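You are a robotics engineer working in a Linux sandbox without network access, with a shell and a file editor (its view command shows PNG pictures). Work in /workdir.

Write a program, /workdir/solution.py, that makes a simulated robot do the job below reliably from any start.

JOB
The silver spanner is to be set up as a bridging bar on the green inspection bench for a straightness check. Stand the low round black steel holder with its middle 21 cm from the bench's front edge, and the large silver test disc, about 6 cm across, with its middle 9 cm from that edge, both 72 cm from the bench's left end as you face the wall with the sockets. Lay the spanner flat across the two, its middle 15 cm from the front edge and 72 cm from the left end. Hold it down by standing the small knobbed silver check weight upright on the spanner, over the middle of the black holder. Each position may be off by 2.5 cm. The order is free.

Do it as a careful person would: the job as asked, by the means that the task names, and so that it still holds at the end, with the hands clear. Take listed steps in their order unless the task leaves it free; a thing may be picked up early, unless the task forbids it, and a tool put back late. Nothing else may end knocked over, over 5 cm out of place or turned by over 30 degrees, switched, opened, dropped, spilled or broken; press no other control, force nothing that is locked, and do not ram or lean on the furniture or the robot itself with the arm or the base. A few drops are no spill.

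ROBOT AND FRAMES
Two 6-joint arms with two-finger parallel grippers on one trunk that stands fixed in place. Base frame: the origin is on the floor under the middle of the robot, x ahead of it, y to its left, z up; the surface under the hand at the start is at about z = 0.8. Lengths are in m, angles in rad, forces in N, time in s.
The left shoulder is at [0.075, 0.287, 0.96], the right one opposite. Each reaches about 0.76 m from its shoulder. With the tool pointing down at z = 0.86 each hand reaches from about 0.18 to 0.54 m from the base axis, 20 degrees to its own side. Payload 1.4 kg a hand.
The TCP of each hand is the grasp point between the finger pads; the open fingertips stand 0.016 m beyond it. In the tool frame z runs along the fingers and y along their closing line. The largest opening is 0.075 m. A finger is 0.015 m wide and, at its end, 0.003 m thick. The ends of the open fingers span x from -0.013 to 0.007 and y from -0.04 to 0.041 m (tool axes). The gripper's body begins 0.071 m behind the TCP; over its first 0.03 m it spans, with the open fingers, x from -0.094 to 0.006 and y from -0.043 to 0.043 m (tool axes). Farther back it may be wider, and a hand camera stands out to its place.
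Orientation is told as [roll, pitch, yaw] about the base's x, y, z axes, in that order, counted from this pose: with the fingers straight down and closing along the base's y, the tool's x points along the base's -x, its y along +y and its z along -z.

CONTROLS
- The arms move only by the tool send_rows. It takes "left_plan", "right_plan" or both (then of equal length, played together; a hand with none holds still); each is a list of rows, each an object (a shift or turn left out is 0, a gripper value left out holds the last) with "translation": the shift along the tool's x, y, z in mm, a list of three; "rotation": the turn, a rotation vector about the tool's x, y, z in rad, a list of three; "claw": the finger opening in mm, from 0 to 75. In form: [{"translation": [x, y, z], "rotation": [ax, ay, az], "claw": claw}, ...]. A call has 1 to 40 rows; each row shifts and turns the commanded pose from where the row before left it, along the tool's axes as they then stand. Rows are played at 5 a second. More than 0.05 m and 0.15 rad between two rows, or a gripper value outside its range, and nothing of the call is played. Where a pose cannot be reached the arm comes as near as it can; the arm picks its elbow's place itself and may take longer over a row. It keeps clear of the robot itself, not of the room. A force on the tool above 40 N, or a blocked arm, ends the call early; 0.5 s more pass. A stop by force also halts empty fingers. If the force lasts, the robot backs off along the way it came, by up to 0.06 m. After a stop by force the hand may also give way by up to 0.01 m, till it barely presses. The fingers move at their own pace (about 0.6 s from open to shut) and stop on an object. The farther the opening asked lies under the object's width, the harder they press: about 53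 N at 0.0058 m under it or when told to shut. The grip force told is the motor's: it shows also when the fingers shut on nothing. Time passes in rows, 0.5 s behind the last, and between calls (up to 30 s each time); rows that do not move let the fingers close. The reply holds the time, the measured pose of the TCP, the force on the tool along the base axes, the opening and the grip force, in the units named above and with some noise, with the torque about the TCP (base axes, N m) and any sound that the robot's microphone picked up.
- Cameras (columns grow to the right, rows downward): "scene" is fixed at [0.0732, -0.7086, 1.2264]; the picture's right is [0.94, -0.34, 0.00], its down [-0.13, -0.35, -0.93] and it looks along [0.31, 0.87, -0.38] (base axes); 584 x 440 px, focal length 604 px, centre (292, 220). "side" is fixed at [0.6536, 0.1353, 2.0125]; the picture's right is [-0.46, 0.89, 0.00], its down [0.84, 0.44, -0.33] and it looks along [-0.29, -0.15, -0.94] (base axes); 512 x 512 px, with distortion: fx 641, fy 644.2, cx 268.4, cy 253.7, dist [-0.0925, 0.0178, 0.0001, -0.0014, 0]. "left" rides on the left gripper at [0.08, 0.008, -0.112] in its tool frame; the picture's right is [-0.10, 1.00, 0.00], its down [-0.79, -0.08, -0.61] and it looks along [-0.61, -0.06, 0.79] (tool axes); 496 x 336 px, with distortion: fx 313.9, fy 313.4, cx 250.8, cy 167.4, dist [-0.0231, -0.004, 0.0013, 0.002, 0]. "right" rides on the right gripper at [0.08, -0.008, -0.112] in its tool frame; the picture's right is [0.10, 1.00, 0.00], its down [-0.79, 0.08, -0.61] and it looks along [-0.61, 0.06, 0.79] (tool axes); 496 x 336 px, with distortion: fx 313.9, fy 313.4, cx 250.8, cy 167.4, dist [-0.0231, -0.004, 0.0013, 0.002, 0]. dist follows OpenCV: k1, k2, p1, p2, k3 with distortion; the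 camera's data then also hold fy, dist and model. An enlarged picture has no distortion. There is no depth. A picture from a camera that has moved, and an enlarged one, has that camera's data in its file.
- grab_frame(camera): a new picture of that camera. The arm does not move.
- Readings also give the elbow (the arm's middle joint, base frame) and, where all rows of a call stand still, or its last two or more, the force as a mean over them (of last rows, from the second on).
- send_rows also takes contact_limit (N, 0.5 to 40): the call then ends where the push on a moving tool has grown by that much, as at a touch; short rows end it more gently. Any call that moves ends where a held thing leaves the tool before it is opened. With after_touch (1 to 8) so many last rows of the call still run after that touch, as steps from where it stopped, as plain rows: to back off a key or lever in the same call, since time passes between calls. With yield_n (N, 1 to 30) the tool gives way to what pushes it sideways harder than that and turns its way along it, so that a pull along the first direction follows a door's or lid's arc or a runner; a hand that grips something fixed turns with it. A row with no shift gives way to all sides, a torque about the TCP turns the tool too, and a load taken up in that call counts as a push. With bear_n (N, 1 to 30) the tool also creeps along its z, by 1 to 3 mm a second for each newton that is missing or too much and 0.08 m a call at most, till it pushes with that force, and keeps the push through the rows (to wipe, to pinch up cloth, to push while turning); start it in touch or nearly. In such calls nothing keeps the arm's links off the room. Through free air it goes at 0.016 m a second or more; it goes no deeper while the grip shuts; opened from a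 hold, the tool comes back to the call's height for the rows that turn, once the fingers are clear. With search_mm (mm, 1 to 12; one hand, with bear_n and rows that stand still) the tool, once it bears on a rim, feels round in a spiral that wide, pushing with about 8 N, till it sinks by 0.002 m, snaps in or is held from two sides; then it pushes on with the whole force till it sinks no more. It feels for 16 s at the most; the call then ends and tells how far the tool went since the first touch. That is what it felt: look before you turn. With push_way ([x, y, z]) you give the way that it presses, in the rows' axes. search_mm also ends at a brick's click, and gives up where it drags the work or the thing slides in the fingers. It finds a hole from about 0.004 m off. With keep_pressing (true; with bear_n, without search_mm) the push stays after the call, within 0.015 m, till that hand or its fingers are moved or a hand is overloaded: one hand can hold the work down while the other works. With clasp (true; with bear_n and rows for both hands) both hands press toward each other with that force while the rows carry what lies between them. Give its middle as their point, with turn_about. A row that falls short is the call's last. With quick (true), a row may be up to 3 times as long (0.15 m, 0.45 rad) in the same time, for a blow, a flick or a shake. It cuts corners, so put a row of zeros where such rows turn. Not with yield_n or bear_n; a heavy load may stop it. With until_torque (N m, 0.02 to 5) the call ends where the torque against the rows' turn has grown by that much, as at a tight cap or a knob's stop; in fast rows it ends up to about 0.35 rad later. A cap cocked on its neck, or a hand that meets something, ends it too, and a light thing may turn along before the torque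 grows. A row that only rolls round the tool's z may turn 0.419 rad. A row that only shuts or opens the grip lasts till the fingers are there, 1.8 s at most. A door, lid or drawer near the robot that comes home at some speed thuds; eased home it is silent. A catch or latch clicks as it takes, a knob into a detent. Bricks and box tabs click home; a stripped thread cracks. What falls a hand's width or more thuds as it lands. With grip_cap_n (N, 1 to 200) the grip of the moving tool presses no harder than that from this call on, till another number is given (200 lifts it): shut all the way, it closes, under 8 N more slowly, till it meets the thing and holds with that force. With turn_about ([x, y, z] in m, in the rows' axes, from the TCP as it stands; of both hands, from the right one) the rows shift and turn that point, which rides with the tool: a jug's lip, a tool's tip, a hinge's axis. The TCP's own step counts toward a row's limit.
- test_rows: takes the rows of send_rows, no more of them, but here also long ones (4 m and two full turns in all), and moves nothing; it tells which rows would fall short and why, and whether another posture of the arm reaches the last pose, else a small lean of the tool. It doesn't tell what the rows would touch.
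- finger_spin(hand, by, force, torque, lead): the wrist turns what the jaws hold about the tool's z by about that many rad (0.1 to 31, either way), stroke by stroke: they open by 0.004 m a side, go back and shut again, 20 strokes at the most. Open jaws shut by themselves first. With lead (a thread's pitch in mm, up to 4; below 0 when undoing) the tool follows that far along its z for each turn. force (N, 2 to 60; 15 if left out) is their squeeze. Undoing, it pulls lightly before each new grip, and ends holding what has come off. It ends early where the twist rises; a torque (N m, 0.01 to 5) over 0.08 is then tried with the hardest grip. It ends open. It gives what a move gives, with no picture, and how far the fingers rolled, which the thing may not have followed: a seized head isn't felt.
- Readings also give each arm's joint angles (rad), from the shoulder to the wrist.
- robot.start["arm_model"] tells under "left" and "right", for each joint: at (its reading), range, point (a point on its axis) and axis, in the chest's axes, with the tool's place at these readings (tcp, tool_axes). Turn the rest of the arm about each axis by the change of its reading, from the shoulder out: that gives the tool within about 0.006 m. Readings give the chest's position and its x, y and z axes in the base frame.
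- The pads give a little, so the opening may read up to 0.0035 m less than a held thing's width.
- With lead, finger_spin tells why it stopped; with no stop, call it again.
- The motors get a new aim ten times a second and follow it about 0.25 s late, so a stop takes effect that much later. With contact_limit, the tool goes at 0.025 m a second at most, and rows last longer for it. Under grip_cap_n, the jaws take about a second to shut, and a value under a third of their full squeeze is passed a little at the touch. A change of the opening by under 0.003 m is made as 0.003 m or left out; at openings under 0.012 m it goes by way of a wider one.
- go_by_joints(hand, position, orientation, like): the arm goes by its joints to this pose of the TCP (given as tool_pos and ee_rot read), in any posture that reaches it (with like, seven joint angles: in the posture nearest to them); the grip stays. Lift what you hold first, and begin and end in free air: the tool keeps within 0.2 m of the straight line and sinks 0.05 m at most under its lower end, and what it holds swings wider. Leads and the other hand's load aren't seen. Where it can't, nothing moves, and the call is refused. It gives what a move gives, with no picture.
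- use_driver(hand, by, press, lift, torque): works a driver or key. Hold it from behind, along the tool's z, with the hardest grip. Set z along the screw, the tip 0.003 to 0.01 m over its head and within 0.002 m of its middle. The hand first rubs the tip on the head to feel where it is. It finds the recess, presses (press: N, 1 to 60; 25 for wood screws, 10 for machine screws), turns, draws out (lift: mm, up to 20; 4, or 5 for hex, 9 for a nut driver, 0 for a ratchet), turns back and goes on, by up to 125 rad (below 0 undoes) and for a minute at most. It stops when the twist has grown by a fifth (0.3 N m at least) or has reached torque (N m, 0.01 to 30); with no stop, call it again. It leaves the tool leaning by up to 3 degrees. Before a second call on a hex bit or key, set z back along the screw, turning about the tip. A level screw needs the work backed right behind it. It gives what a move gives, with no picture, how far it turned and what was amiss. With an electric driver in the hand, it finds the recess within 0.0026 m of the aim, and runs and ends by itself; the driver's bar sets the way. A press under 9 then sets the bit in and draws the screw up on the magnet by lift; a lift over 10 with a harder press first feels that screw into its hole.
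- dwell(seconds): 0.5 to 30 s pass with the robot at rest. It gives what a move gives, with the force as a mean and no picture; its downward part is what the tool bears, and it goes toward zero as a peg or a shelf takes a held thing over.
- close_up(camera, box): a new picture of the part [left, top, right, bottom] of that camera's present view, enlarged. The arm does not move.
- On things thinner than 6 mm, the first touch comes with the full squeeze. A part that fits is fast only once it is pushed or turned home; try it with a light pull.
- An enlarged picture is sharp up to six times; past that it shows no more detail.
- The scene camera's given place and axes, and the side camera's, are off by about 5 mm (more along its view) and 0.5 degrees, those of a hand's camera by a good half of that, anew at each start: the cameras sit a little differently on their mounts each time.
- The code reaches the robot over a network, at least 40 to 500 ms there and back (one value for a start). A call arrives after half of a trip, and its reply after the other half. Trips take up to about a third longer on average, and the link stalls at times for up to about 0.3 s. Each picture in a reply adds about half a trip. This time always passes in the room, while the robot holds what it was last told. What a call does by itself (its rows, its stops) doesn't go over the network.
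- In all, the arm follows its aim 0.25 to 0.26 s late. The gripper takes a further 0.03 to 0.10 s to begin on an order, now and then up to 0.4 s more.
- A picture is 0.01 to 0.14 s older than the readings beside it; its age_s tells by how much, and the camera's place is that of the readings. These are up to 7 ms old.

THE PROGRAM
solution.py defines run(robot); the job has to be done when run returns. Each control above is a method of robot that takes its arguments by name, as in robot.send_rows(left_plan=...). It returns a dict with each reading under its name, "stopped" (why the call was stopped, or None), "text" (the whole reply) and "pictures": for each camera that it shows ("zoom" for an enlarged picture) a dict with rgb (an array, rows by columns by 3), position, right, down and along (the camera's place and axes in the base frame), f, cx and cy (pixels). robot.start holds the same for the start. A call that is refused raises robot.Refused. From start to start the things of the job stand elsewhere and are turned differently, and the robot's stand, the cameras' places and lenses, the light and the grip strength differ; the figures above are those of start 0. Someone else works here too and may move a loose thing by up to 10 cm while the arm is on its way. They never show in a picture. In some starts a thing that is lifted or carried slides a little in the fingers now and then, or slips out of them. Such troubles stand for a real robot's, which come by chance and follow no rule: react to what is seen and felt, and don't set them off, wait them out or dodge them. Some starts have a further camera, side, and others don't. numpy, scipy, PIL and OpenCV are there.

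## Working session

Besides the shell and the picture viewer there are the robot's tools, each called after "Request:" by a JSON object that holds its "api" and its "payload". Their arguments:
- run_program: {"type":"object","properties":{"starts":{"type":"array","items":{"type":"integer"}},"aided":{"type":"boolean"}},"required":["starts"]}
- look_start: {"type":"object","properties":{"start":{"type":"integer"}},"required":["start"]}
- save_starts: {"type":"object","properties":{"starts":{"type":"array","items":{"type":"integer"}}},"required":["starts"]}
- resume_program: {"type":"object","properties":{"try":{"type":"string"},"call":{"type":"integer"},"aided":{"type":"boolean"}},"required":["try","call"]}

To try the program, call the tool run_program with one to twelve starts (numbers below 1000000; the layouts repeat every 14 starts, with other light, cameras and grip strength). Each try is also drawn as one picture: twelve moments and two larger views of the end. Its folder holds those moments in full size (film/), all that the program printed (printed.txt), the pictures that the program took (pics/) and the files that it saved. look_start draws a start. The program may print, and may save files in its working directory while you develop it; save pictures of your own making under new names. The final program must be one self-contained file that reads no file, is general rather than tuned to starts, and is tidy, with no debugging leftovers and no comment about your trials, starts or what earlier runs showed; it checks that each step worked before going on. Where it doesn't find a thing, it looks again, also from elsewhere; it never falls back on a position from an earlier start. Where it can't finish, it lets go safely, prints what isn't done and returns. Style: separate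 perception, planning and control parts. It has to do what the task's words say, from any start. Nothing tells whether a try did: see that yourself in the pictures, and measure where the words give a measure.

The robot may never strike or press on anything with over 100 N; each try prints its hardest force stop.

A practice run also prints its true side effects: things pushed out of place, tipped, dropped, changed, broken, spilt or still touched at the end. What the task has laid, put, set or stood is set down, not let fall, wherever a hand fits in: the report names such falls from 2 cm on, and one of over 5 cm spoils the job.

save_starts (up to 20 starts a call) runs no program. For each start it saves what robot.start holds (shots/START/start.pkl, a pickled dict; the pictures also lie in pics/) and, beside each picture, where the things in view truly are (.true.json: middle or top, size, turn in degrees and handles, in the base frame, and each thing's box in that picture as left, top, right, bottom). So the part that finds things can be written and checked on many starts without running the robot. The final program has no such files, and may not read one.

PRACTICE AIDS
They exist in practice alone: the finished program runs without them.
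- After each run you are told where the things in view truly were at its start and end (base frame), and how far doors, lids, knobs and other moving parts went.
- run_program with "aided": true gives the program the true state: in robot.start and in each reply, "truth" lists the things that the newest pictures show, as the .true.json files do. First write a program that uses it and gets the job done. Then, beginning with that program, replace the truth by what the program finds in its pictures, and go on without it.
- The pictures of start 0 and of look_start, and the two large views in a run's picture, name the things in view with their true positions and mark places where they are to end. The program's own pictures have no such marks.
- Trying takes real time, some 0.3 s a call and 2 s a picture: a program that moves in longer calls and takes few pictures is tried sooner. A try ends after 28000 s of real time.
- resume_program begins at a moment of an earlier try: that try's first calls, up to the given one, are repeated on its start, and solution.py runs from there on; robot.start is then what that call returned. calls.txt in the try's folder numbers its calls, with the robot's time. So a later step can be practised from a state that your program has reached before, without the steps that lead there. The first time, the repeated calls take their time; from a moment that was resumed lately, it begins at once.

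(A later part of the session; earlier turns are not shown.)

Request:
{"api": "run_program", "payload": {"starts": [7,5,2], "aided": true}}

```text
start 7: the program ran to its end; ended at 114 s after 93 calls; force stops 0; side effects: none; picture: runs/005_start7/film.png
truly, at the start (base frame, m): threaded bolt holder middle [0.54, 0.006, 0.809], turned -35.0 degrees; inspection bench front top [0.37, -0.1, 0.8], turned -90.0 degrees; hardness test block middle [0.568, -0.15, 0.807], turned 176.0 degrees; spanner middle [0.379, 0.101, 0.804], turned 0.0 degrees; check weight middle [0.255, -0.129, 0.818], turned 20.0 degrees; m-twenty-four gauged nut middle [0.63, -0.195, 0.855], turned -90.0 degrees; m-sixteen hex nut middle [0.572, 0.447, 0.81], turned -67.0 degrees; m-twenty gauged nut middle [0.63, -0.12, 0.854], turned -90.0 degrees; bare steel zero plate middle [0.56, 0.344, 0.807], turned -83.0 degrees; m-sixteen hex nut middle [0.572, 0.509, 0.81], turned -54.0 degrees; m-sixteen gauged nut middle [0.63, -0.045, 0.853], turned -90.0 degrees; m-sixteen hex nut middle [0.572, 0.571, 0.81], turned -38.0 degrees; sample tray middle [0.6, 0.509, 0.812], turned -90.0 degrees; sorting tray middle [0.62, -0.39, 0.815], turned -90.0 degrees; m-sixteen hex nut middle [0.628, 0.447, 0.81], turned -55.0 degrees; m-sixteen hex nut middle [0.628, 0.509, 0.81], turned -67.0 degrees
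truly, at the end (base frame, m): threaded bolt holder middle [0.54, 0.006, 0.809], turned -35.0 degrees; inspection bench front top [0.37, -0.1, 0.8], turned -90.0 degrees; hardness test block middle [0.568, -0.15, 0.807], turned 176.0 degrees; spanner middle [0.379, 0.101, 0.804], turned 0.0 degrees; check weight middle [0.255, -0.129, 0.818], turned 20.0 degrees
truly, parts that move: demagnetiser power switch turns from 0 (shut) to 90 (open) degrees: 0 at the start, 0 to 0 on the way, 0 at the end; torque checker power switch turns from 0 (shut) to 90 (open) degrees: 0 at the start, 0 to 0 on the way, 0 at the end; torque checker clear button slides from 0 (shut) to 4 (open) mm: -0 at the start, -0 to -0 on the way, -0 at the end; coating thickness gauge power switch turns from 0 (shut) to 90 (open) degrees: 0 at the start, 0 to 0 on the way, 0 at the end
7 -0.023  0.95 ] err [-34.9  56.4 -15.8] [0.3 0.3 6.5] F [-2.6, -4.5, -1.3] w 0.0749 None [] 4.0
p right t 71.2 n 3 cmd [ 0.293 -0.052  0.95 ] err [-28.9  61.  -17.8] [-0.4 -0.1  6.9] F [1.6, 4.4, 0.4] w 0.0 None [] 1.8
p right t 73.3 n 5 cmd [ 0.352 -0.18   0.95 ] err [-12.4  66.  -16.5] [-0.3 -0.6  6.8] F [-2.7, -1.8, -1.2] w 0.0749 None [] 2.3
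p right t 75.9 n 7 cmd [ 0.378 -0.314  0.95 ] err [  1.6  72.6 -17.2] [-0.1  0.2  7.6] F [6.4, 2.7, 0.8] w 0.03 None [] 2.6
p right t 78.2 n 6 cmd [ 0.354 -0.151  0.95 ] err [-15.5  66.1 -16.5] [-0.  -0.7  7.1] F [-6.0, -4.7, -2.2] w 0.0749 None [] 2.2
p right t 80.7 n 7 cmd [ 0.409 -0.35   0.95 ] err [  8.1  79.  -15.3] [-0.3  0.1  6.9] F [4.5, 1.2, 1.8] w 0.0 None [] 2.3
p right t 83.2 n 7 cmd [ 0.373 -0.117  0.95 ] err [-19.4  65.7 -14.9] [ 0.  -0.9  7.5] F [-5.6, -5.0, -2.6] w 0.0749 None [] 2.1
p right t 85.8 n 7 cmd [ 0.308 -0.306  0.9  ] err [  2.   65.4 -14.1] [-0.2 -0.1  6.7] F [3.1, 2.2, 0.1] w 0.0304 None [] 2.4
p right t 88.2 n 6 cmd [ 0.39  -0.165  0.95 ] err [-16.8  68.8 -13. ] [-0.1 -0.5  6.7] F [-5.1, -3.5, -1.4] w 0.0749 None [] 2.4
p right t 90.5 n 6 cmd [ 0.31  -0.328  0.88 ] err [  6.   61.5 -16. ] [-0.3  0.   7.3] F [2.2, -0.1, -0.9] w 0.0 None [] 2.1
p right t 92.8 n 6 cmd [ 0.295 -0.257  0.88 ] err [ -4.2  59.4 -16.1] [-0.3 -0.2  7.2] F [-4.1, -1.5, -0.5] w 0.0749 None [] 1.9
p right t 95.3 n 6 cmd [ 0.371 -0.234  0.95 ] err [ -7.8  70.  -18.5] [-0.   0.4  7.1] F [0.2, 0.4, -0.8] w 0.0304 None [] 2.0
p right t 97.3 n 4 cmd [ 0.351 -0.198  0.88 ] err [ -8.9  67.2 -11.9] [ 0.3 -0.4  7.5] F [-0.4, -0.5, 2.1] w 0.0749 None [] 1.6
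p right t 99.4 n 5 cmd [ 0.35  -0.244  1.03 ] err [ -7.9  67.8 -18.5] [-0.1 -0.6  7. ] F [-4.4, -0.8, -2.7] w 0.0 None [] 1.7
p right t 102.4 n 9 cmd [0.296 0.012 0.88 ] err [-37.5  60.6 -13.6] [ 0.3 -0.8  7. ] F [-4.3, -6.4, -1.6] w 0.0749 None [] 2.5
p right t 104.5 n 5 cmd [ 0.297 -0.125  0.95 ] err [-21.1  61.2 -19.8] [-0.3 -0.4  7.5] F [3.2, 2.3, 0.4] w 0.0304 None [] 1.6
p right t 106.6 n 5 cmd [ 0.415 -0.081  0.88 ] err [-30.3  73.4 -16.2] [ 0.1 -0.   6.9] F [-1.4, 0.0, 0.0] w 0.0749 None [] 1.8
p right t 108.7 n 4 cmd [ 0.339 -0.136  0.95 ] err [-15.   66.7 -18.4] [-0.  -0.7  6.7] F [2.9, 2.5, 0.5] w 0.0 None [] 1.6
park right t 111.8 n 9 cmd [ 0.25 -0.45  1.05] err [ 21.8  60.9 -16.5] [ 0.1 -0.2  6.9] F [1.3, 0.4, 1.5] w 0.0 None [] 2.7
park right t 114.0 n 7 cmd [ 0.1  -0.55  1.05] err [ 33.3  42.8 -15.6] [-0.1 -0.1  7.3] F [-1.6, 3.0, -3.4] w 0.0 None [] 2.6

start 5: the program ran to its end; ended at 94 s after 93 calls; force stops 0; side effects: none; picture: runs/005_start5/film.png
truly, at the start (base frame, m): threaded bolt holder middle [0.625, -0.05, 0.809], turned -41.0 degrees; inspection bench front top [0.47, -0.1, 0.8], turned -90.0 degrees; hardness test block middle [0.663, -0.245, 0.807], turned -60.0 degrees; spanner middle [0.493, 0.022, 0.804], turned 0.0 degrees; check weight middle [0.409, -0.315, 0.818], turned -158.0 degrees; m-twenty-four gauged nut middle [0.73, -0.195, 0.855], turned -90.0 degrees
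truly, at the end (base frame, m): threaded bolt holder middle [0.625, -0.05, 0.809], turned -41.0 degrees; inspection bench front top [0.47, -0.1, 0.8], turned -90.0 degrees; hardness test block middle [0.663, -0.245, 0.807], turned -60.0 degrees; spanner middle [0.504, 0.027, 0.804], turned -4.0 degrees; check weight middle [0.409, -0.315, 0.818], turned -158.0 degrees; m-sixteen hex nut middle [0.672, 0.458, 0.81], turned -54.0 degrees; m-sixteen hex nut middle [0.672, 0.396, 0.81], turned -67.0 degrees; m-sixteen hex nut middle [0.672, 0.52, 0.81], turned -38.0 degrees; bare steel zero plate middle [0.66, 0.293, 0.807], turned -83.0 degrees; sample tray middle [0.7, 0.458, 0.812], turned -90.0 degrees; torque wrench head middle [0.4, -0.806, 0.807], turned to 0.0 degrees (shut 0.0, open 14.0)
truly, parts that move: torque wrench head turns from 0 (shut) to 14 (open) degrees: 0 at the start, 0 to 0 on the way, 0 at the end
cmd [ 0.466 -0.178  1.03 ] err [-25.4  67.2 -13.6] [0.2 0.3 7.9] F [-5.4, -4.0, -3.7] w 0.075 None [] 2.5
p right t 55.6 n 5 cmd [ 0.444 -0.194  0.9  ] err [-18.   65.5 -10.3] [-0.1 -0.7  7.5] F [-5.8, -1.9, -0.4] w 0.0 None [] 1.4
p right t 57.1 n 4 cmd [ 0.482 -0.286  0.95 ] err [ -6.7  72.1 -21.5] [-0.4  0.4  7.4] F [-0.1, 0.7, -2.0] w 0.075 None [] 1.4
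p right t 58.8 n 5 cmd [ 0.421 -0.341  0.95 ] err [  0.2  65.5 -13.2] [ 0.2 -0.5  7.9] F [-4.6, -0.2, -1.7] w 0.0298 None [] 1.7
p right t 61.0 n 7 cmd [ 0.519 -0.166  0.9  ] err [-26.6  72.1 -12.1] [0.1 0.3 7.7] F [-5.2, -3.3, -0.7] w 0.075 None [] 2.1
p right t 62.7 n 5 cmd [ 0.512 -0.284  0.95 ] err [ -7.2  76.1 -20.3] [-0.4  0.5  7. ] F [6.4, 0.6, 0.8] w 0.0 None [] 2.0
p right t 64.2 n 4 cmd [ 0.425 -0.258  0.88 ] err [ -9.3  65.3 -17.7] [0.2 0.3 7.6] F [4.8, 1.2, 1.8] w 0.075 None [] 1.9
p right t 65.9 n 6 cmd [ 0.476 -0.352  1.03 ] err [-10.   85.6 -36.5] [-0.  -4.4  5.4] F [-5.1, -0.7, -1.0] w 0.0304 None [] 2.0
p right t 68.8 n 11 cmd [ 0.393 -0.011  0.88 ] err [-35.2  73.4 -41.9] [ 0.1 -3.2  6. ] F [-2.0, -2.7, 0.1] w 0.075 None [] 3.4
p right t 70.7 n 6 cmd [ 0.421 -0.075  1.03 ] err [-39.2  79.2 -38.6] [ 0.7 -4.8  5.5] F [5.1, 4.8, 4.6] w 0.0 None [] 2.3
p right t 72.6 n 6 cmd [ 0.474 -0.165  1.03 ] err [-27.2  85.9 -42.5] [ 0.  -3.1  6.3] F [5.3, 2.9, 1.5] w 0.0748 None [] 2.2
p right t 74.5 n 6 cmd [ 0.408 -0.137  0.88 ] err [-17.6  79.7 -40.8] [ 0.9 -4.   5. ] F [-0.9, -1.0, 0.7] w 0.0301 None [] 2.2
p right t 76.6 n 7 cmd [ 0.47 -0.34  0.88] err [ -1.2  85.9 -37.1] [ 0.1 -4.   5.3] F [-4.4, -0.1, 0.2] w 0.0748 None [] 2.5
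p right t 79.7 n 12 cmd [0.439 0.031 1.03 ] err [-49.5  75.8 -48.7] [-0.7 -2.5  5.9] F [1.7, 2.8, 2.6] w 0.0 None [] 3.4
p right t 81.6 n 6 cmd [ 0.51  -0.058  0.9  ] err [-32.5  88.  -29.1] [ 1.1 -4.6  5.5] F [-8.6, -7.2, -0.4] w 0.0748 None [] 2.2
p right t 84.2 n 9 cmd [ 0.434 -0.355  0.95 ] err [ -5.5  81.5 -41.1] [ 0.4 -3.9  5.5] F [-5.6, -0.8, -0.9] w 0.0306 None [] 3.0
p right t 86.5 n 8 cmd [ 0.477 -0.118  0.95 ] err [-29.9  83.7 -35.6] [ 0.6 -3.7  6.2] F [-3.8, -2.3, -0.7] w 0.075 None [] 2.4
p right t 88.0 n 4 cmd [ 0.466 -0.038  0.9  ] err [-34.   80.8 -36.2] [ 0.4 -3.1  5.9] F [-4.2, -4.6, -1.5] w 0.0 None [] 1.4
park right t 91.5 n 13 cmd [ 0.25 -0.45  1.05] err [ -0.1  65.6 -55.7] [ 0.1 -3.5  5.6] F [-3.1, 2.3, -3.7] w 0.0 None [] 3.4
park right t 93.5 n 7 cmd [ 0.1  -0.55  1.05] err [ 13.2  52.8 -64.7] [ 0.6 -3.5  5.9] F [0.7, 2.3, -0.5] w 0.0 None [] 2.1

start 2: the program ran to its end; ended at 119 s after 93 calls; force stops 0; side effects: none; picture: runs/005_start2/film.png
truly, at the start (base frame, m): threaded bolt holder middle [0.592, -0.047, 0.809], turned 148.0 degrees; inspection bench front top [0.42, -0.1, 0.8], turned -90.0 degrees; hardness test block middle [0.588, -0.164, 0.807], turned 93.0 degrees; spanner middle [0.476, 0.176, 0.804], turned 0.0 degrees; check weight middle [0.371, -0.162, 0.818], turned 125.0 degrees; m-twenty-four gauged nut middle [0.68, -0.195, 0.855], turned -90.0 degrees; m-twenty gauged nut middle [0.68, -0.12, 0.854], turned -90.0 degrees; m-sixteen gauged nut middle [0.68, -0.045, 0.853], turned -90.0 degrees; sorting tray middle [0.67, -0.39, 0.815], turned -90.0 degrees; m-sixteen test stud middle [0.69, 0.123, 0.933], turned -90.0 degrees
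truly, at the end (base frame, m): threaded bolt holder middle [0.592, -0.047, 0.809], turned 148.0 degrees; inspection bench front top [0.42, -0.1, 0.8], turned -90.0 degrees; hardness test block middle [0.588, -0.164, 0.807], turned 93.0 degrees; spanner middle [0.476, 0.176, 0.804], turned 0.0 degrees; check weight middle [0.371, -0.162, 0.818], turned 125.0 degrees
truly, parts that move: torque wrench head turns from 0 (shut) to 14 (open) degrees: 0 at the start, 0 to 0 on the way, 0 at the end; torque checker power switch turns from 0 (shut) to 90 (open) degrees: 0 at the start, 0 to 0 on the way, 0 at the end; demagnetiser power switch turns from 0 (shut) to 90 (open) degrees: 0 at the start, 0 to 0 on the way, 0 at the end; torque checker clear button slides from 0 (shut) to 4 (open) mm: -0 at the start, -0 to -0 on the way, -0 at the end; coating thickness gauge power switch turns from 0 (shut) to 90 (open) degrees: 0 at the start, 0 to 0 on the way, 0 at the end
 0.88 ] err [-37.6  65.2 -14.5] [0.  0.1 6.4] F [-5.5, -7.3, -1.0] w 0.0751 None [] 4.3
p right t 70.2 n 3 cmd [0.454 0.015 0.9  ] err [-41.   76.5 -12. ] [ 0.4 -0.7  7.5] F [-0.6, -1.1, -0.8] w 0.0 None [] 1.8
p right t 73.0 n 7 cmd [ 0.38  -0.198  0.95 ] err [-11.5  70.4 -20.6] [-0.5 -0.1  6.8] F [5.5, 3.8, 0.3] w 0.0751 None [] 2.6
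p right t 75.8 n 7 cmd [0.441 0.01  0.9  ] err [-38.1  73.1 -14.3] [0.1 0.  7.1] F [-3.0, -4.7, -0.2] w 0.0302 None [] 3.1
p right t 78.8 n 8 cmd [ 0.422 -0.269  0.9  ] err [ -3.2  72.6 -17.4] [-0.7  0.3  6.6] F [3.6, 1.5, 0.1] w 0.0749 None [] 2.9
p right t 81.2 n 5 cmd [ 0.382 -0.263  1.03 ] err [ -5.5  67.7 -20.4] [-0.7  0.6  6.9] F [-4.6, -2.7, -4.4] w 0.0 None [] 2.3
p right t 83.8 n 6 cmd [ 0.403 -0.107  1.03 ] err [-16.4  72.1 -14. ] [ 1.2 -2.2  6.4] F [-6.1, -4.6, -4.6] w 0.0751 None [] 2.5
p right t 87.0 n 8 cmd [ 0.49  -0.333  0.95 ] err [  0.4  80.9 -14. ] [-0.4 -0.5  6.7] F [-11.5, -0.7, -2.7] w 0.0304 None [] 3.1
p right t 89.6 n 6 cmd [ 0.364 -0.244  1.03 ] err [ -6.   67.2 -17.9] [-0.1  0.   6.9] F [2.8, -0.1, 0.1] w 0.0751 None [] 2.6
p right t 91.8 n 5 cmd [ 0.367 -0.304  1.03 ] err [ -5.   80.4 -16.3] [-0.6 -4.6 12.6] F [-3.2, 1.1, -1.5] w 0.0 None [] 1.9
p right t 94.4 n 6 cmd [ 0.493 -0.374  0.9  ] err [ 16.5 111.9  -0.8] [-0.  -4.7 12.1] F [-0.9, 0.0, 2.3] w 0.0751 None [] 2.2
p right t 97.6 n 9 cmd [ 0.425 -0.163  0.88 ] err [-24.2  88.3 -13.5] [-0.6 -4.4 11.4] F [-4.1, -2.4, 0.4] w 0.0304 None [] 2.8
p right t 100.0 n 5 cmd [ 0.399 -0.286  0.9  ] err [  0.4  86.5 -17.3] [-0.1 -4.  12.4] F [-0.2, -0.6, -0.5] w 0.0751 None [] 1.9
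p right t 102.4 n 5 cmd [ 0.449 -0.161  0.9  ] err [-28.4  93.7 -13.3] [-0.2 -3.8 12.3] F [-2.9, -3.5, 0.8] w 0.0 None [] 2.0
p right t 105.2 n 7 cmd [ 0.378 -0.377  0.88 ] err [ 22.2  84.5 -18.7] [-0.7 -3.3 12. ] F [3.8, 0.4, -0.9] w 0.0747 None [] 2.3
p right t 108.0 n 7 cmd [ 0.434 -0.217  1.03 ] err [-20.9  90.9 -11.7] [ 0.  -4.1 12.2] F [-3.5, -1.9, -2.7] w 0.0306 None [] 2.5
p right t 110.4 n 5 cmd [ 0.391 -0.207  0.88 ] err [-12.5  84.8 -11.3] [ 0.1 -4.5 12.3] F [0.2, -1.9, 3.3] w 0.0751 None [] 2.0
p right t 113.0 n 6 cmd [ 0.371 -0.074  0.95 ] err [-45.4  75.3 -18.9] [-0.2 -4.4 11.4] F [-3.7, -5.9, -1.3] w 0.0 None [] 3.0
park right t 116.6 n 11 cmd [ 0.25 -0.45  1.05] err [ 28.8  58.1 -23.6] [-0.6 -3.7 12.1] F [-4.0, 2.3, -2.9] w 0.0 None [] 3.4
park right t 118.9 n 7 cmd [ 0.1  -0.55  1.05] err [ 51.8  32.  -31.3] [-0.3 -3.6 12.6] F [-1.0, 3.5, -3.1] w 0.0 None [] 2.8
```

```bash
cd /workdir; head -12 runs/005_start5/printed.txt | cut -c1-150; python3 - <<'E'
import pickle
for s in (7,5,2):
    d=pickle.load(open(f'runs/005_start{s}/log.pkl','rb'))
    std=None
    for i,e in enumerate(d['log']):
        r=e['reply']
        if 'left_tool_pos' in r:
            ex=[l for l in r['text'].split('\n') if not l.startswith(('t:','left_','right_','chest','left joints allow','right joints allow'))]
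            if ex: print(s,i,e['tag'],e['hand'],ex,[k for k in r if not k.startswith(('left_','right_','chest'))], r[e['hand']+'_joint angles'])
E
```

```text
park left t 2.2 n 10 cmd [0.25 0.45 1.05] err [  3.4 -86.7 -16.7] [ 0.7 -0.4 -6.5] F [-2.0, -0.8, -3.1] w 0.075 None [] 2.2
park left t 3.4 n 7 cmd [0.1  0.55 1.05] err [ 103.9 -141.5  -18.4] [  1.   -0.2 -37.8] F [3.3, 3.3, 2.6] w 0.075 None [] 1.2
park right t 4.8 n 5 cmd [ 0.25 -0.45  1.05] err [ 16.2  44.9 -16. ] [-0.2 -0.4  7.3] F [-2.0, 2.2, -2.9] w 0.075 None [] 1.4
park right t 6.8 n 7 cmd [ 0.1  -0.55  1.05] err [ 30.   25.3 -16.8] [-0.1 -0.1  8. ] F [-0.8, 3.0, -2.5] w 0.075 None [] 2.5
park left t 10.2 n 7 cmd [0.25 0.45 1.05] err [   6.5 -212.1  -18.6] [  0.3  -0.1 -37.4] F [-3.1, 2.0, -3.3] w 0.075 None [] 2.3
p left t 12.2 n 7 cmd [0.427 0.343 0.95 ] err [ -93.2 -299.4  -15.7] [  0.   -0.5 -37.7] F [-0.8, 2.5, -0.3] w 0.075 None [] 2.4
p left t 13.9 n 5 cmd [0.486 0.25  0.9  ] err [-160.  -313.2  -15.8] [  0.4  -1.1 -37.3] F [-6.4, 7.7, -1.7] w 0.0 None [] 1.9
p left t 16.0 n 9 cmd [0.444 0.002 1.03 ] err [-278.9 -214.3  -41.9] [  1.3   2.  -33.8] F [0.2, -3.2, 0.4] w 0.0742 None [] 2.4
p left t 18.3 n 8 cmd [0.497 0.185 0.88 ] err [-185.8 -270.8  -35.2] [  1.    0.9 -33.6] F [-3.1, 2.7, 0.5] w 0.03 None [] 2.7
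p left t 19.8 n 4 cmd [0.504 0.27  0.95 ] err [-140.6 -287.5  -44. ] [  1.6   2.  -33.7] F [-4.9, 5.1, -2.6] w 0.075 None [] 1.8
p left t 21.1 n 3 cmd [0.48  0.271 0.95 ] err [-134.4 -276.   -41.1] [  1.6   2.1 -33.9] F [4.7, -4.4, 1.5] w 0.0 None [] 1.4
p left t 22.8 n 5 cmd [0.44  0.125 0.95 ] err [-210.2 -231.3  -34. ] [  0.9   1.2 -34.2] F [-4.6, 13.1, -4.2] w 0.075 None [] 2.0
7 0 park left ['left hand out of reach, approached as far as the arm can: row 4 (row 4: joint 4 at its end (1 is at the shoulder); short by 0.02 m and 0.122 rad)'] ['stopped', 'text', 't', 'left hand out of reach, approached as far as the arm can', "left joints allow a turn about the tool's z of", 'truth', 'pictures'] [-0.588, 0.087, 0.0, 1.538, 1.525, 1.578, -0.199]
7 2 park right ['right hand out of reach, approached as far as the arm can: row 6 (row 6: joint 4 at its end (1 is at the shoulder); short by 0.026 m and 0.052 rad)'] ['stopped', 'text', 't', 'right hand out of reach, approached as far as the arm can', "right joints allow a turn about the tool's z of", 'truth', 'pictures'] [-0.415, 0.031, 0.0, 1.592, 1.525, 1.574, -0.009]
7 52 park left ['left hand out of reach, approached as far as the arm can: row 10 (row 10: joint 4 at its end (1 is at the shoulder); short by 0.008 m and 0.017 rad)'] ['stopped', 'text', 't', 'left hand out of reach, approached as far as the arm can', "left joints allow a turn about the tool's z of", 'truth', 'pictures'] [-0.56, 0.047, 0.0, 1.557, 1.524, 1.576, -0.175]
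5 0 park left ['left hand out of reach, approached as far as the arm can: row 8 (row 8: joint 4 at its end (1 is at the shoulder); short by 0.01 m and 0.017 rad)'] ['stopped', 'text', 't', 'left hand out of reach, approached as far as the arm can', "left joints allow a turn about the tool's z of", 'truth', 'pictures'] [-0.328, -0.084, 0.0, 1.691, 1.524, 1.578, 0.082]
5 1 park left ['left hand out of reach, approached as far as the arm can: row 3 (row 3: joint 4 at its end (1 is at the shoulder); short by 0.009 m and 0.035 rad)'] ['stopped', 'text', 't', 'left hand out of reach, approached as far as the arm can', "left joints allow a turn about the tool's z of", 'truth', 'pictures'] [-0.66, -0.176, 0.0, 1.777, 1.525, 1.576, 0.079]
5 2 park right ['right hand out of reach, approached as far as the arm can: row 4 (row 4: joint 4 at its end (1 is at the shoulder); short by 0.01 m and 0.035 rad)'] ['stopped', 'text', 't', 'right hand out of reach, approached as far as the arm can', "right joints allow a turn about the tool's z of", 'truth', 'pictures'] [-0.459, 0.024, 0.0, 1.585, 1.525, 1.571, -0.063]
5 20 p left ['left hand out of reach, approached as far as the arm can: row 7 (row 7: joint 4 at its end (1 is at the shoulder); short by 0.005 m and 0.0 rad)'] ['stopped', 'text', 't', 'left hand out of reach, approached as far as the arm can', "left joints allow a turn about the tool's z of", 'truth', 'pictures'] [1.405, 1.0, 0.0, 0.305, 1.431, 1.813, 0.508]
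5 36 p left ["left hand out of reach, approached as far as the arm can: row 8 (row 8: the arm can't take that pose from this posture; short by 0.009 m and 0.017 rad)"] ['stopped', 'text', 't', 'left hand out of reach, approached as far as the arm can', "left joints allow a turn about the tool's z of", 'truth', 'pictures'] [1.436, 1.049, 0.0, 0.312, 1.449, 1.878, 0.695]
5 46 p left ['left hand out of reach, approached as far as the arm can: row 6 (row 6: joint 4 at its end (1 is at the shoulder); short by 0.032 m and 0.052 rad)'] ['stopped', 'text', 't', 'left hand out of reach, approached as far as the arm can', "left joints allow a turn about the tool's z of", 'truth', 'pictures'] [0.646, 1.059, 0.0, 0.387, 1.522, 1.621, 0.054]
5 52 park left ['left hand out of reach, approached as far as the arm can: row 9 (row 9: joint 4 at its end (1 is at the shoulder); short by 0.024 m and 0.052 rad)'] ['stopped', 'text', 't', 'left hand out of reach, approached as far as the arm can', "left joints allow a turn about the tool's z of", 'truth', 'pictures'] [0.037, 0.328, 0.0, 1.389, 1.531, 1.689, -0.171]
5 53 park left ['left hand out of reach, approached as far as the arm can: row 6 (row 6: joint 4 at its end (1 is at the shoulder); short by 0.026 m and 0.122 rad)'] ['stopped', 'text', 't', 'left hand out of reach, approached as far as the arm can', "left joints allow a turn about the tool's z of", 'truth', 'pictures'] [-0.41, 0.309, 0.0, 1.351, 1.527, 1.726, -0.012]
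5 69 p right ['right hand out of reach, approached as far as the arm can: row 5 (row 5: joint 4 at its end (1 is at the shoulder); short by 0.03 m and 0.07 rad)'] ['stopped', 'text', 't', 'right hand out of reach, approached as far as the arm can', "right joints allow a turn about the tool's z of", 'truth', 'pictures'] [0.101, 0.684, 0.0, 0.838, 1.527, 1.573, -0.166]
2 0 park left ['left hand out of reach, approached as far as the arm can: row 7 (row 7: joint 4 at its end (1 is at the shoulder); short by 0.012 m and 0.017 rad)'] ['stopped', 'text', 't', 'left hand out of reach, approached as far as the arm can', "left joints allow a turn about the tool's z of", 'truth', 'pictures'] [-0.019, -0.101, 0.0, 1.705, 1.524, 1.58, 0.297]
2 1 park left ['left hand out of reach, approached as far as the arm can: row 2 (row 2: joint 4 at its end (1 is at the shoulder); short by 0.018 m and 0.087 rad)'] ['stopped', 'text', 't', 'left hand out of reach, approached as far as the arm can', "left joints allow a turn about the tool's z of", 'truth', 'pictures'] [-0.166, -0.197, 0.0, 1.794, 1.524, 1.574, 0.312]
2 2 park right ['right hand out of reach, approached as far as the arm can: row 6 (row 6: joint 4 at its end (1 is at the shoulder); short by 0.021 m and 0.035 rad)'] ['stopped', 'text', 't', 'right hand out of reach, approached as far as the arm can', "right joints allow a turn about the tool's z of", 'truth', 'pictures'] [-0.435, 0.026, 0.0, 1.597, 1.525, 1.573, -0.03]
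2 26 p left ['left hand out of reach, approached as far as the arm can: row 2 (row 2: joint 4 at its end (1 is at the shoulder); short by 0.025 m and 0.052 rad)'] ['stopped', 'text', 't', 'left hand out of reach, approached as far as the arm can', "left joints allow a turn about the tool's z of", 'truth', 'pictures'] [1.573, 0.791, 0.0, 0.578, 1.524, 1.864, 0.845]
2 30 p left ["left hand out of reach, approached as far as the arm can: row 1 (row 1: the arm would meet the robot's body; short by 0.016 m and 0.052 rad)"] ['stopped', 'text', 't', 'left hand out of reach, approached as far as the arm can', "left joints allow a turn about the tool's z of", 'truth', 'pictures'] [1.093, 0.253, 0.0, 2.072, 0.67, 1.646, -0.023]
2 32 p left ['stops so far: 1', "stopped in row 3 (left hand): the arm was blocked (hand on the robot's body); the commanded pose is now the measured one"] ['stopped', 'text', 't', "left joints allow a turn about the tool's z of", 'stops so far', 'stopped in row 3 (left hand)', 'truth', 'pictures'] [1.093, 0.215, 0.0, 2.096, 0.698, 1.686, 0.045]
2 34 p left ['stops so far: 1'] ['stopped', 'text', 't', "left joints allow a turn about the tool's z of", 'stops so far', 'truth', 'pictures'] [1.065, 0.663, 0.0, 1.557, 1.025, 1.679, 0.063]
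2 36 p left ['left hand out of reach, approached as far as the arm can: row 3 (row 3: joint 4 at its end (1 is at the shoulder); short by 0.009 m and 0.017 rad)', 'stops so far: 1'] ['stopped', 'text', 't', 'left hand out of reach, approached as far as the arm can', "left joints allow a turn about the tool's z of", 'stops so far', 'truth', 'pictures'] [0.897, 0.826, 0.0, 1.023, 1.529, 1.698, -0.091]
2 38 p left ['stops so far: 1'] ['stopped', 'text', 't', "left joints allow a turn about the tool's z of", 'stops so far', 'truth', 'pictures'] [0.894, 0.962, 0.0, 1.103, 1.323, 1.728, -0.293]
2 40 p left ['stops so far: 1'] ['stopped', 'text', 't', "left joints allow a turn about the tool's z of", 'stops so far', 'truth', 'pictures'] [1.026, 0.494, 0.0, 1.871, 0.613, 2.042, 0.124]
2 42 p left ["left hand out of reach, approached as far as the arm can: row 1 (row 1: the arm would meet the robot's body; short by 0.013 m and 0.105 rad)", 'stops so far: 1'] ['stopped', 'text', 't', 'left hand out of reach, approached as far as the arm can', "left joints allow a turn about the tool's z of", 'stops so far', 'truth', 'pictures'] [1.073, 0.508, 0.0, 1.897, 0.546, 1.972, 0.155]
2 44 p left ['stops so far: 1'] ['stopped', 'text', 't', "left joints allow a turn about the tool's z of", 'stops so far', 'truth', 'pictures'] [0.974, 0.979, 0.0, 1.014, 1.351, 1.85, 0.592]
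2 46 p left ['stops so far: 1'] ['stopped', 'text', 't', "left joints allow a turn about the tool's z of", 'stops so far', 'truth', 'pictures'] [0.983, 0.499, 0.0, 1.997, 0.766, 1.922, 0.682]
2 48 p left ["left hand out of reach, approached as far as the arm can: row 4 (row 4: the arm would meet the robot's body; short by 0.016 m and 0.052 rad)", 'stops so far: 1'] ['stopped', 'text', 't', 'left hand out of reach, approached as far as the arm can', "left joints allow a turn about the tool's z of", 'stops so far', 'truth', 'pictures'] [1.11, 0.913, 0.0, 1.429, 1.084, 1.742, 0.428]
2 50 p left ["left hand out of reach, approached as far as the arm can: row 2 (row 2: the arm would meet the robot's body; short by 0.017 m and 0.035 rad)", 'stops so far: 1'] ['stopped', 'text', 't', 'left hand out of reach, approached as far as the arm can', "left joints allow a turn about the tool's z of", 'stops so far', 'truth', 'pictures'] [1.145, 0.935, 0.0, 1.285, 1.15, 1.679, 0.447]
2 52 park left ['stops so far: 1'] ['stopped', 'text', 't', "left joints allow a turn about the tool's z of", 'stops so far', 'truth', 'pictures'] [0.197, 0.037, 0.0, 2.124, 1.11, 1.848, 0.311]
2 53 park left ['stops so far: 1'] ['stopped', 'text', 't', "left joints allow a turn about the tool's z of", 'stops so far', 'truth', 'pictures'] [-0.737, -0.37, 0.0, 2.213, 1.152, 1.843, 0.209]
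2 54 park right ['stops so far: 1'] ['stopped', 'text', 't', "right joints allow a turn about the tool's z of", 'stops so far', 'truth', 'pictures'] [-0.433, 0.005, 0.0, 1.606, 1.525, 1.571, -0.021]
2 55 p right ['stops so far: 1'] ['stopped', 'text', 't', "right joints allow a turn about the tool's z of", 'stops so far', 'truth', 'pictures'] [0.906, 0.602, 0.0, 1.518, 0.567, 1.602, 0.066]
2 57 p right ['stops so far: 1'] ['stopped', 'text', 't', "right joints allow a turn about the tool's z of", 'stops so far', 'truth', 'pictures'] [0.846, 0.737, 0.0, 1.223, 0.667, 1.625, 0.093]
2 59 p right ['stops so far: 1'] ['stopped', 'text', 't', "right joints allow a turn about the tool's z of", 'stops so far', 'truth', 'pictures'] [0.506, 0.422, 0.0, 1.501, 1.141, 1.585, 0.073]
2 61 p right ['stops so far: 1'] ['stopped', 'text', 't', "right joints allow a turn about the tool's z of", 'stops so far', 'truth', 'pictures'] [0.885, 0.792, 0.0, 1.107, 0.873, 1.868, 0.651]
2 63 p right ['stops so far: 1'] ['stopped', 'text', 't', "right joints allow a turn about the tool's z of", 'stops so far', 'truth', 'pictures'] [0.314, 0.272, 0.0, 1.913, 0.592, 1.745, 0.393]
2 65 p right ['stops so far: 1'] ['stopped', 'text', 't', "right joints allow a turn about the tool's z of", 'stops so far', 'truth', 'pictures'] [0.333, 0.157, 0.0, 1.524, 1.208, 1.716, 0.464]
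2 67 p right ['stops so far: 1'] ['stopped', 'text', 't', "right joints allow a turn about the tool's z of", 'stops so far', 'truth', 'pictures'] [0.677, 0.649, 0.0, 0.796, 1.496, 1.607, 0.195]
2 69 p right ['stops so far: 1'] ['stopped', 'text', 't', "right joints allow a turn about the tool's z of", 'stops so far', 'truth', 'pictures'] [0.12, 0.744, 0.0, 0.967, 1.319, 1.567, -0.108]
2 71 p right ['stops so far: 1'] ['stopped', 'text', 't', "right joints allow a turn about the tool's z of", 'stops so far', 'truth', 'pictures'] [0.389, 0.185, 0.0, 1.478, 1.281, 1.6, 0.14]
2 73 p right ['right hand out of reach, approached as far as the arm can: row 4 (row 4: joint 4 at its end (1 is at the shoulder); short by 0.014 m and 0.105 rad)', 'stops so far: 1'] ['stopped', 'text', 't', 'right hand out of reach, approached as far as the arm can', "right joints allow a turn about the tool's z of", 'stops so far', 'truth', 'pictures'] [0.206, 0.342, 0.0, 1.292, 1.524, 1.564, 0.274]
2 75 p right ['stops so far: 1'] ['stopped', 'text', 't', "right joints allow a turn about the tool's z of", 'stops so far', 'truth', 'pictures'] [0.106, 0.414, 0.0, 1.691, 0.515, 1.7, 0.269]
2 77 p right ['stops so far: 1'] ['stopped', 'text', 't', "right joints allow a turn about the tool's z of", 'stops so far', 'truth', 'pictures'] [0.593, 0.379, 0.0, 1.847, 0.492, 1.541, -0.201]
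2 79 p right ['stops so far: 1'] ['stopped', 'text', 't', "right joints allow a turn about the tool's z of", 'stops so far', 'truth', 'pictures'] [0.3, 0.372, 0.0, 1.758, 0.838, 1.578, -0.07]
2 81 p right ['stops so far: 1'] ['stopped', 'text', 't', "right joints allow a turn about the tool's z of", 'stops so far', 'truth', 'pictures'] [0.588, 0.51, 0.0, 1.55, 0.757, 1.651, 0.166]
2 83 p right ['stops so far: 1'] ['stopped', 'text', 't', "right joints allow a turn about the tool's z of", 'stops so far', 'truth', 'pictures'] [0.028, 0.23, 0.0, 2.047, 0.541, 1.6, 0.075]
2 85 p right ['stops so far: 1'] ['stopped', 'text', 't', "right joints allow a turn about the tool's z of", 'stops so far', 'truth', 'pictures'] [0.506, 0.112, 0.0, 1.616, 0.852, 1.765, 0.291]
2 87 p right ['stops so far: 1'] ['stopped', 'text', 't', "right joints allow a turn about the tool's z of", 'stops so far', 'truth', 'pictures'] [0.572, 0.12, 0.0, 2.236, 0.204, 1.796, 0.319]
2 89 p right ['stops so far: 1'] ['stopped', 'text', 't', "right joints allow a turn about the tool's z of", 'stops so far', 'truth', 'pictures'] [0.85, 0.559, 0.0, 1.286, 1.166, 1.649, 0.283]
2 91 park right ['stops so far: 1'] ['stopped', 'text', 't', "right joints allow a turn about the tool's z of", 'stops so far', 'truth', 'pictures'] [-0.398, -0.007, 0.0, 1.637, 1.449, 1.55, -0.086]
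2 92 park right ['stops so far: 1'] ['stopped', 'text', 't', "right joints allow a turn about the tool's z of", 'stops so far', 'truth', 'pictures'] [-1.208, 0.021, 0.0, 1.648, 1.45, 1.511, -0.031]
```

```bash
cd /workdir
cat > tools/geo.py <<'E'
import numpy as np,cv2
from scipy.spatial.transform import Rotation as Rot
class Cam:
    def __init__(s,p):
        s.rgb=p.get('rgb'); s.c=np.array(p['position'],float)
        s.R=Rot.from_matrix(np.array([p['right'],p['down'],p['along']]).T).as_matrix()
        s.K=np.array([[p['f'],0,p['cx']],[0,p.get('fy',p['f']),p['cy']],[0,0,1.]]); s.d=np.array(p.get('dist',np.zeros(5)),float)
    def moved(s,x):
        import copy; o=copy.copy(s); o.c=s.c+x[:3]; o.R=Rot.from_rotvec(x[3:6]).as_matrix()@s.R; return o
    def proj(s,X,z=False):
        Y=(np.asarray(X)-s.c)@s.R; Z=np.maximum(Y[...,2],1e-3); x=Y[...,0]/Z;y=Y[...,1]/Z
        k1,k2,p1,p2,k3=s.d; r2=np.minimum(x*x+y*y,2.0); g=1+r2*(k1+r2*(k2+r2*k3))
        u=s.K[0,0]*(x*g+2*p1*x*y+p2*(r2+2*x*x))+s.K[0,2]; v=s.K[1,1]*(y*g+p1*(r2+2*y*y)+2*p2*x*y)+s.K[1,2]
        return np.stack([u,v],-1)
    def rays(s,uv):
        uv=np.asarray(uv,float); n=cv2.undistortPoints(uv.reshape(-1,1,2),s.K,s.d).reshape(uv.shape)
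        return np.concatenate([n,np.ones(n.shape[:-1]+(1,))],-1)@s.R.T
    def plane(s,uv,z):
        r=s.rays(uv); return s.c+r*((z-s.c[2])/r[...,2:3])
    def ortho(s,x0,x1,y0,y1,res,z=0.8,img=None):
        xs=np.arange(x0,x1,res);ys=np.arange(y0,y1,res)
        G=np.stack(np.broadcast_arrays(xs[:,None],ys[None,:],z),-1); uv=s.proj(G).astype(np.float32)
        img=s.rgb if img is None else img; H,W=img.shape[:2]
        ok=(uv[...,0]>1)&(uv[...,0]<W-2)&(uv[...,1]>1)&(uv[...,1]<H-2)&(((G-s.c)@s.R[:,2])>0.01)
        return cv2.remap(img,uv[...,0],uv[...,1],cv2.INTER_LINEAR),ok
E
cat > tmp/map1.py <<'E'
import sys;sys.path.insert(0,'tools')
from geo import *
import pickle
outs=[]
for s in (7,5,2):
    d=pickle.load(open(f'runs/005_start{s}/log.pkl','rb'))
    T={t['name']:t for t in d['start']['truth']}; b=np.array(T['inspection bench front']['top'])
    acc=None
    for e in d['log']:
        if e['tag']=='zoom':
            c=Cam(e['reply']['pictures']['zoom'])
            o,ok=c.ortho(b[0]-0.18,b[0]+0.34,b[1]-0.5,b[1]+0.78,0.001)
            if acc is None: acc=np.zeros_like(o)
            acc[ok]=o[ok]
    outs.append(acc)
cv2.imwrite('tmp/a.png',np.vstack(outs)[:,:,::-1])
E
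python3 tmp/map1.py
```

```text
(no output)
```

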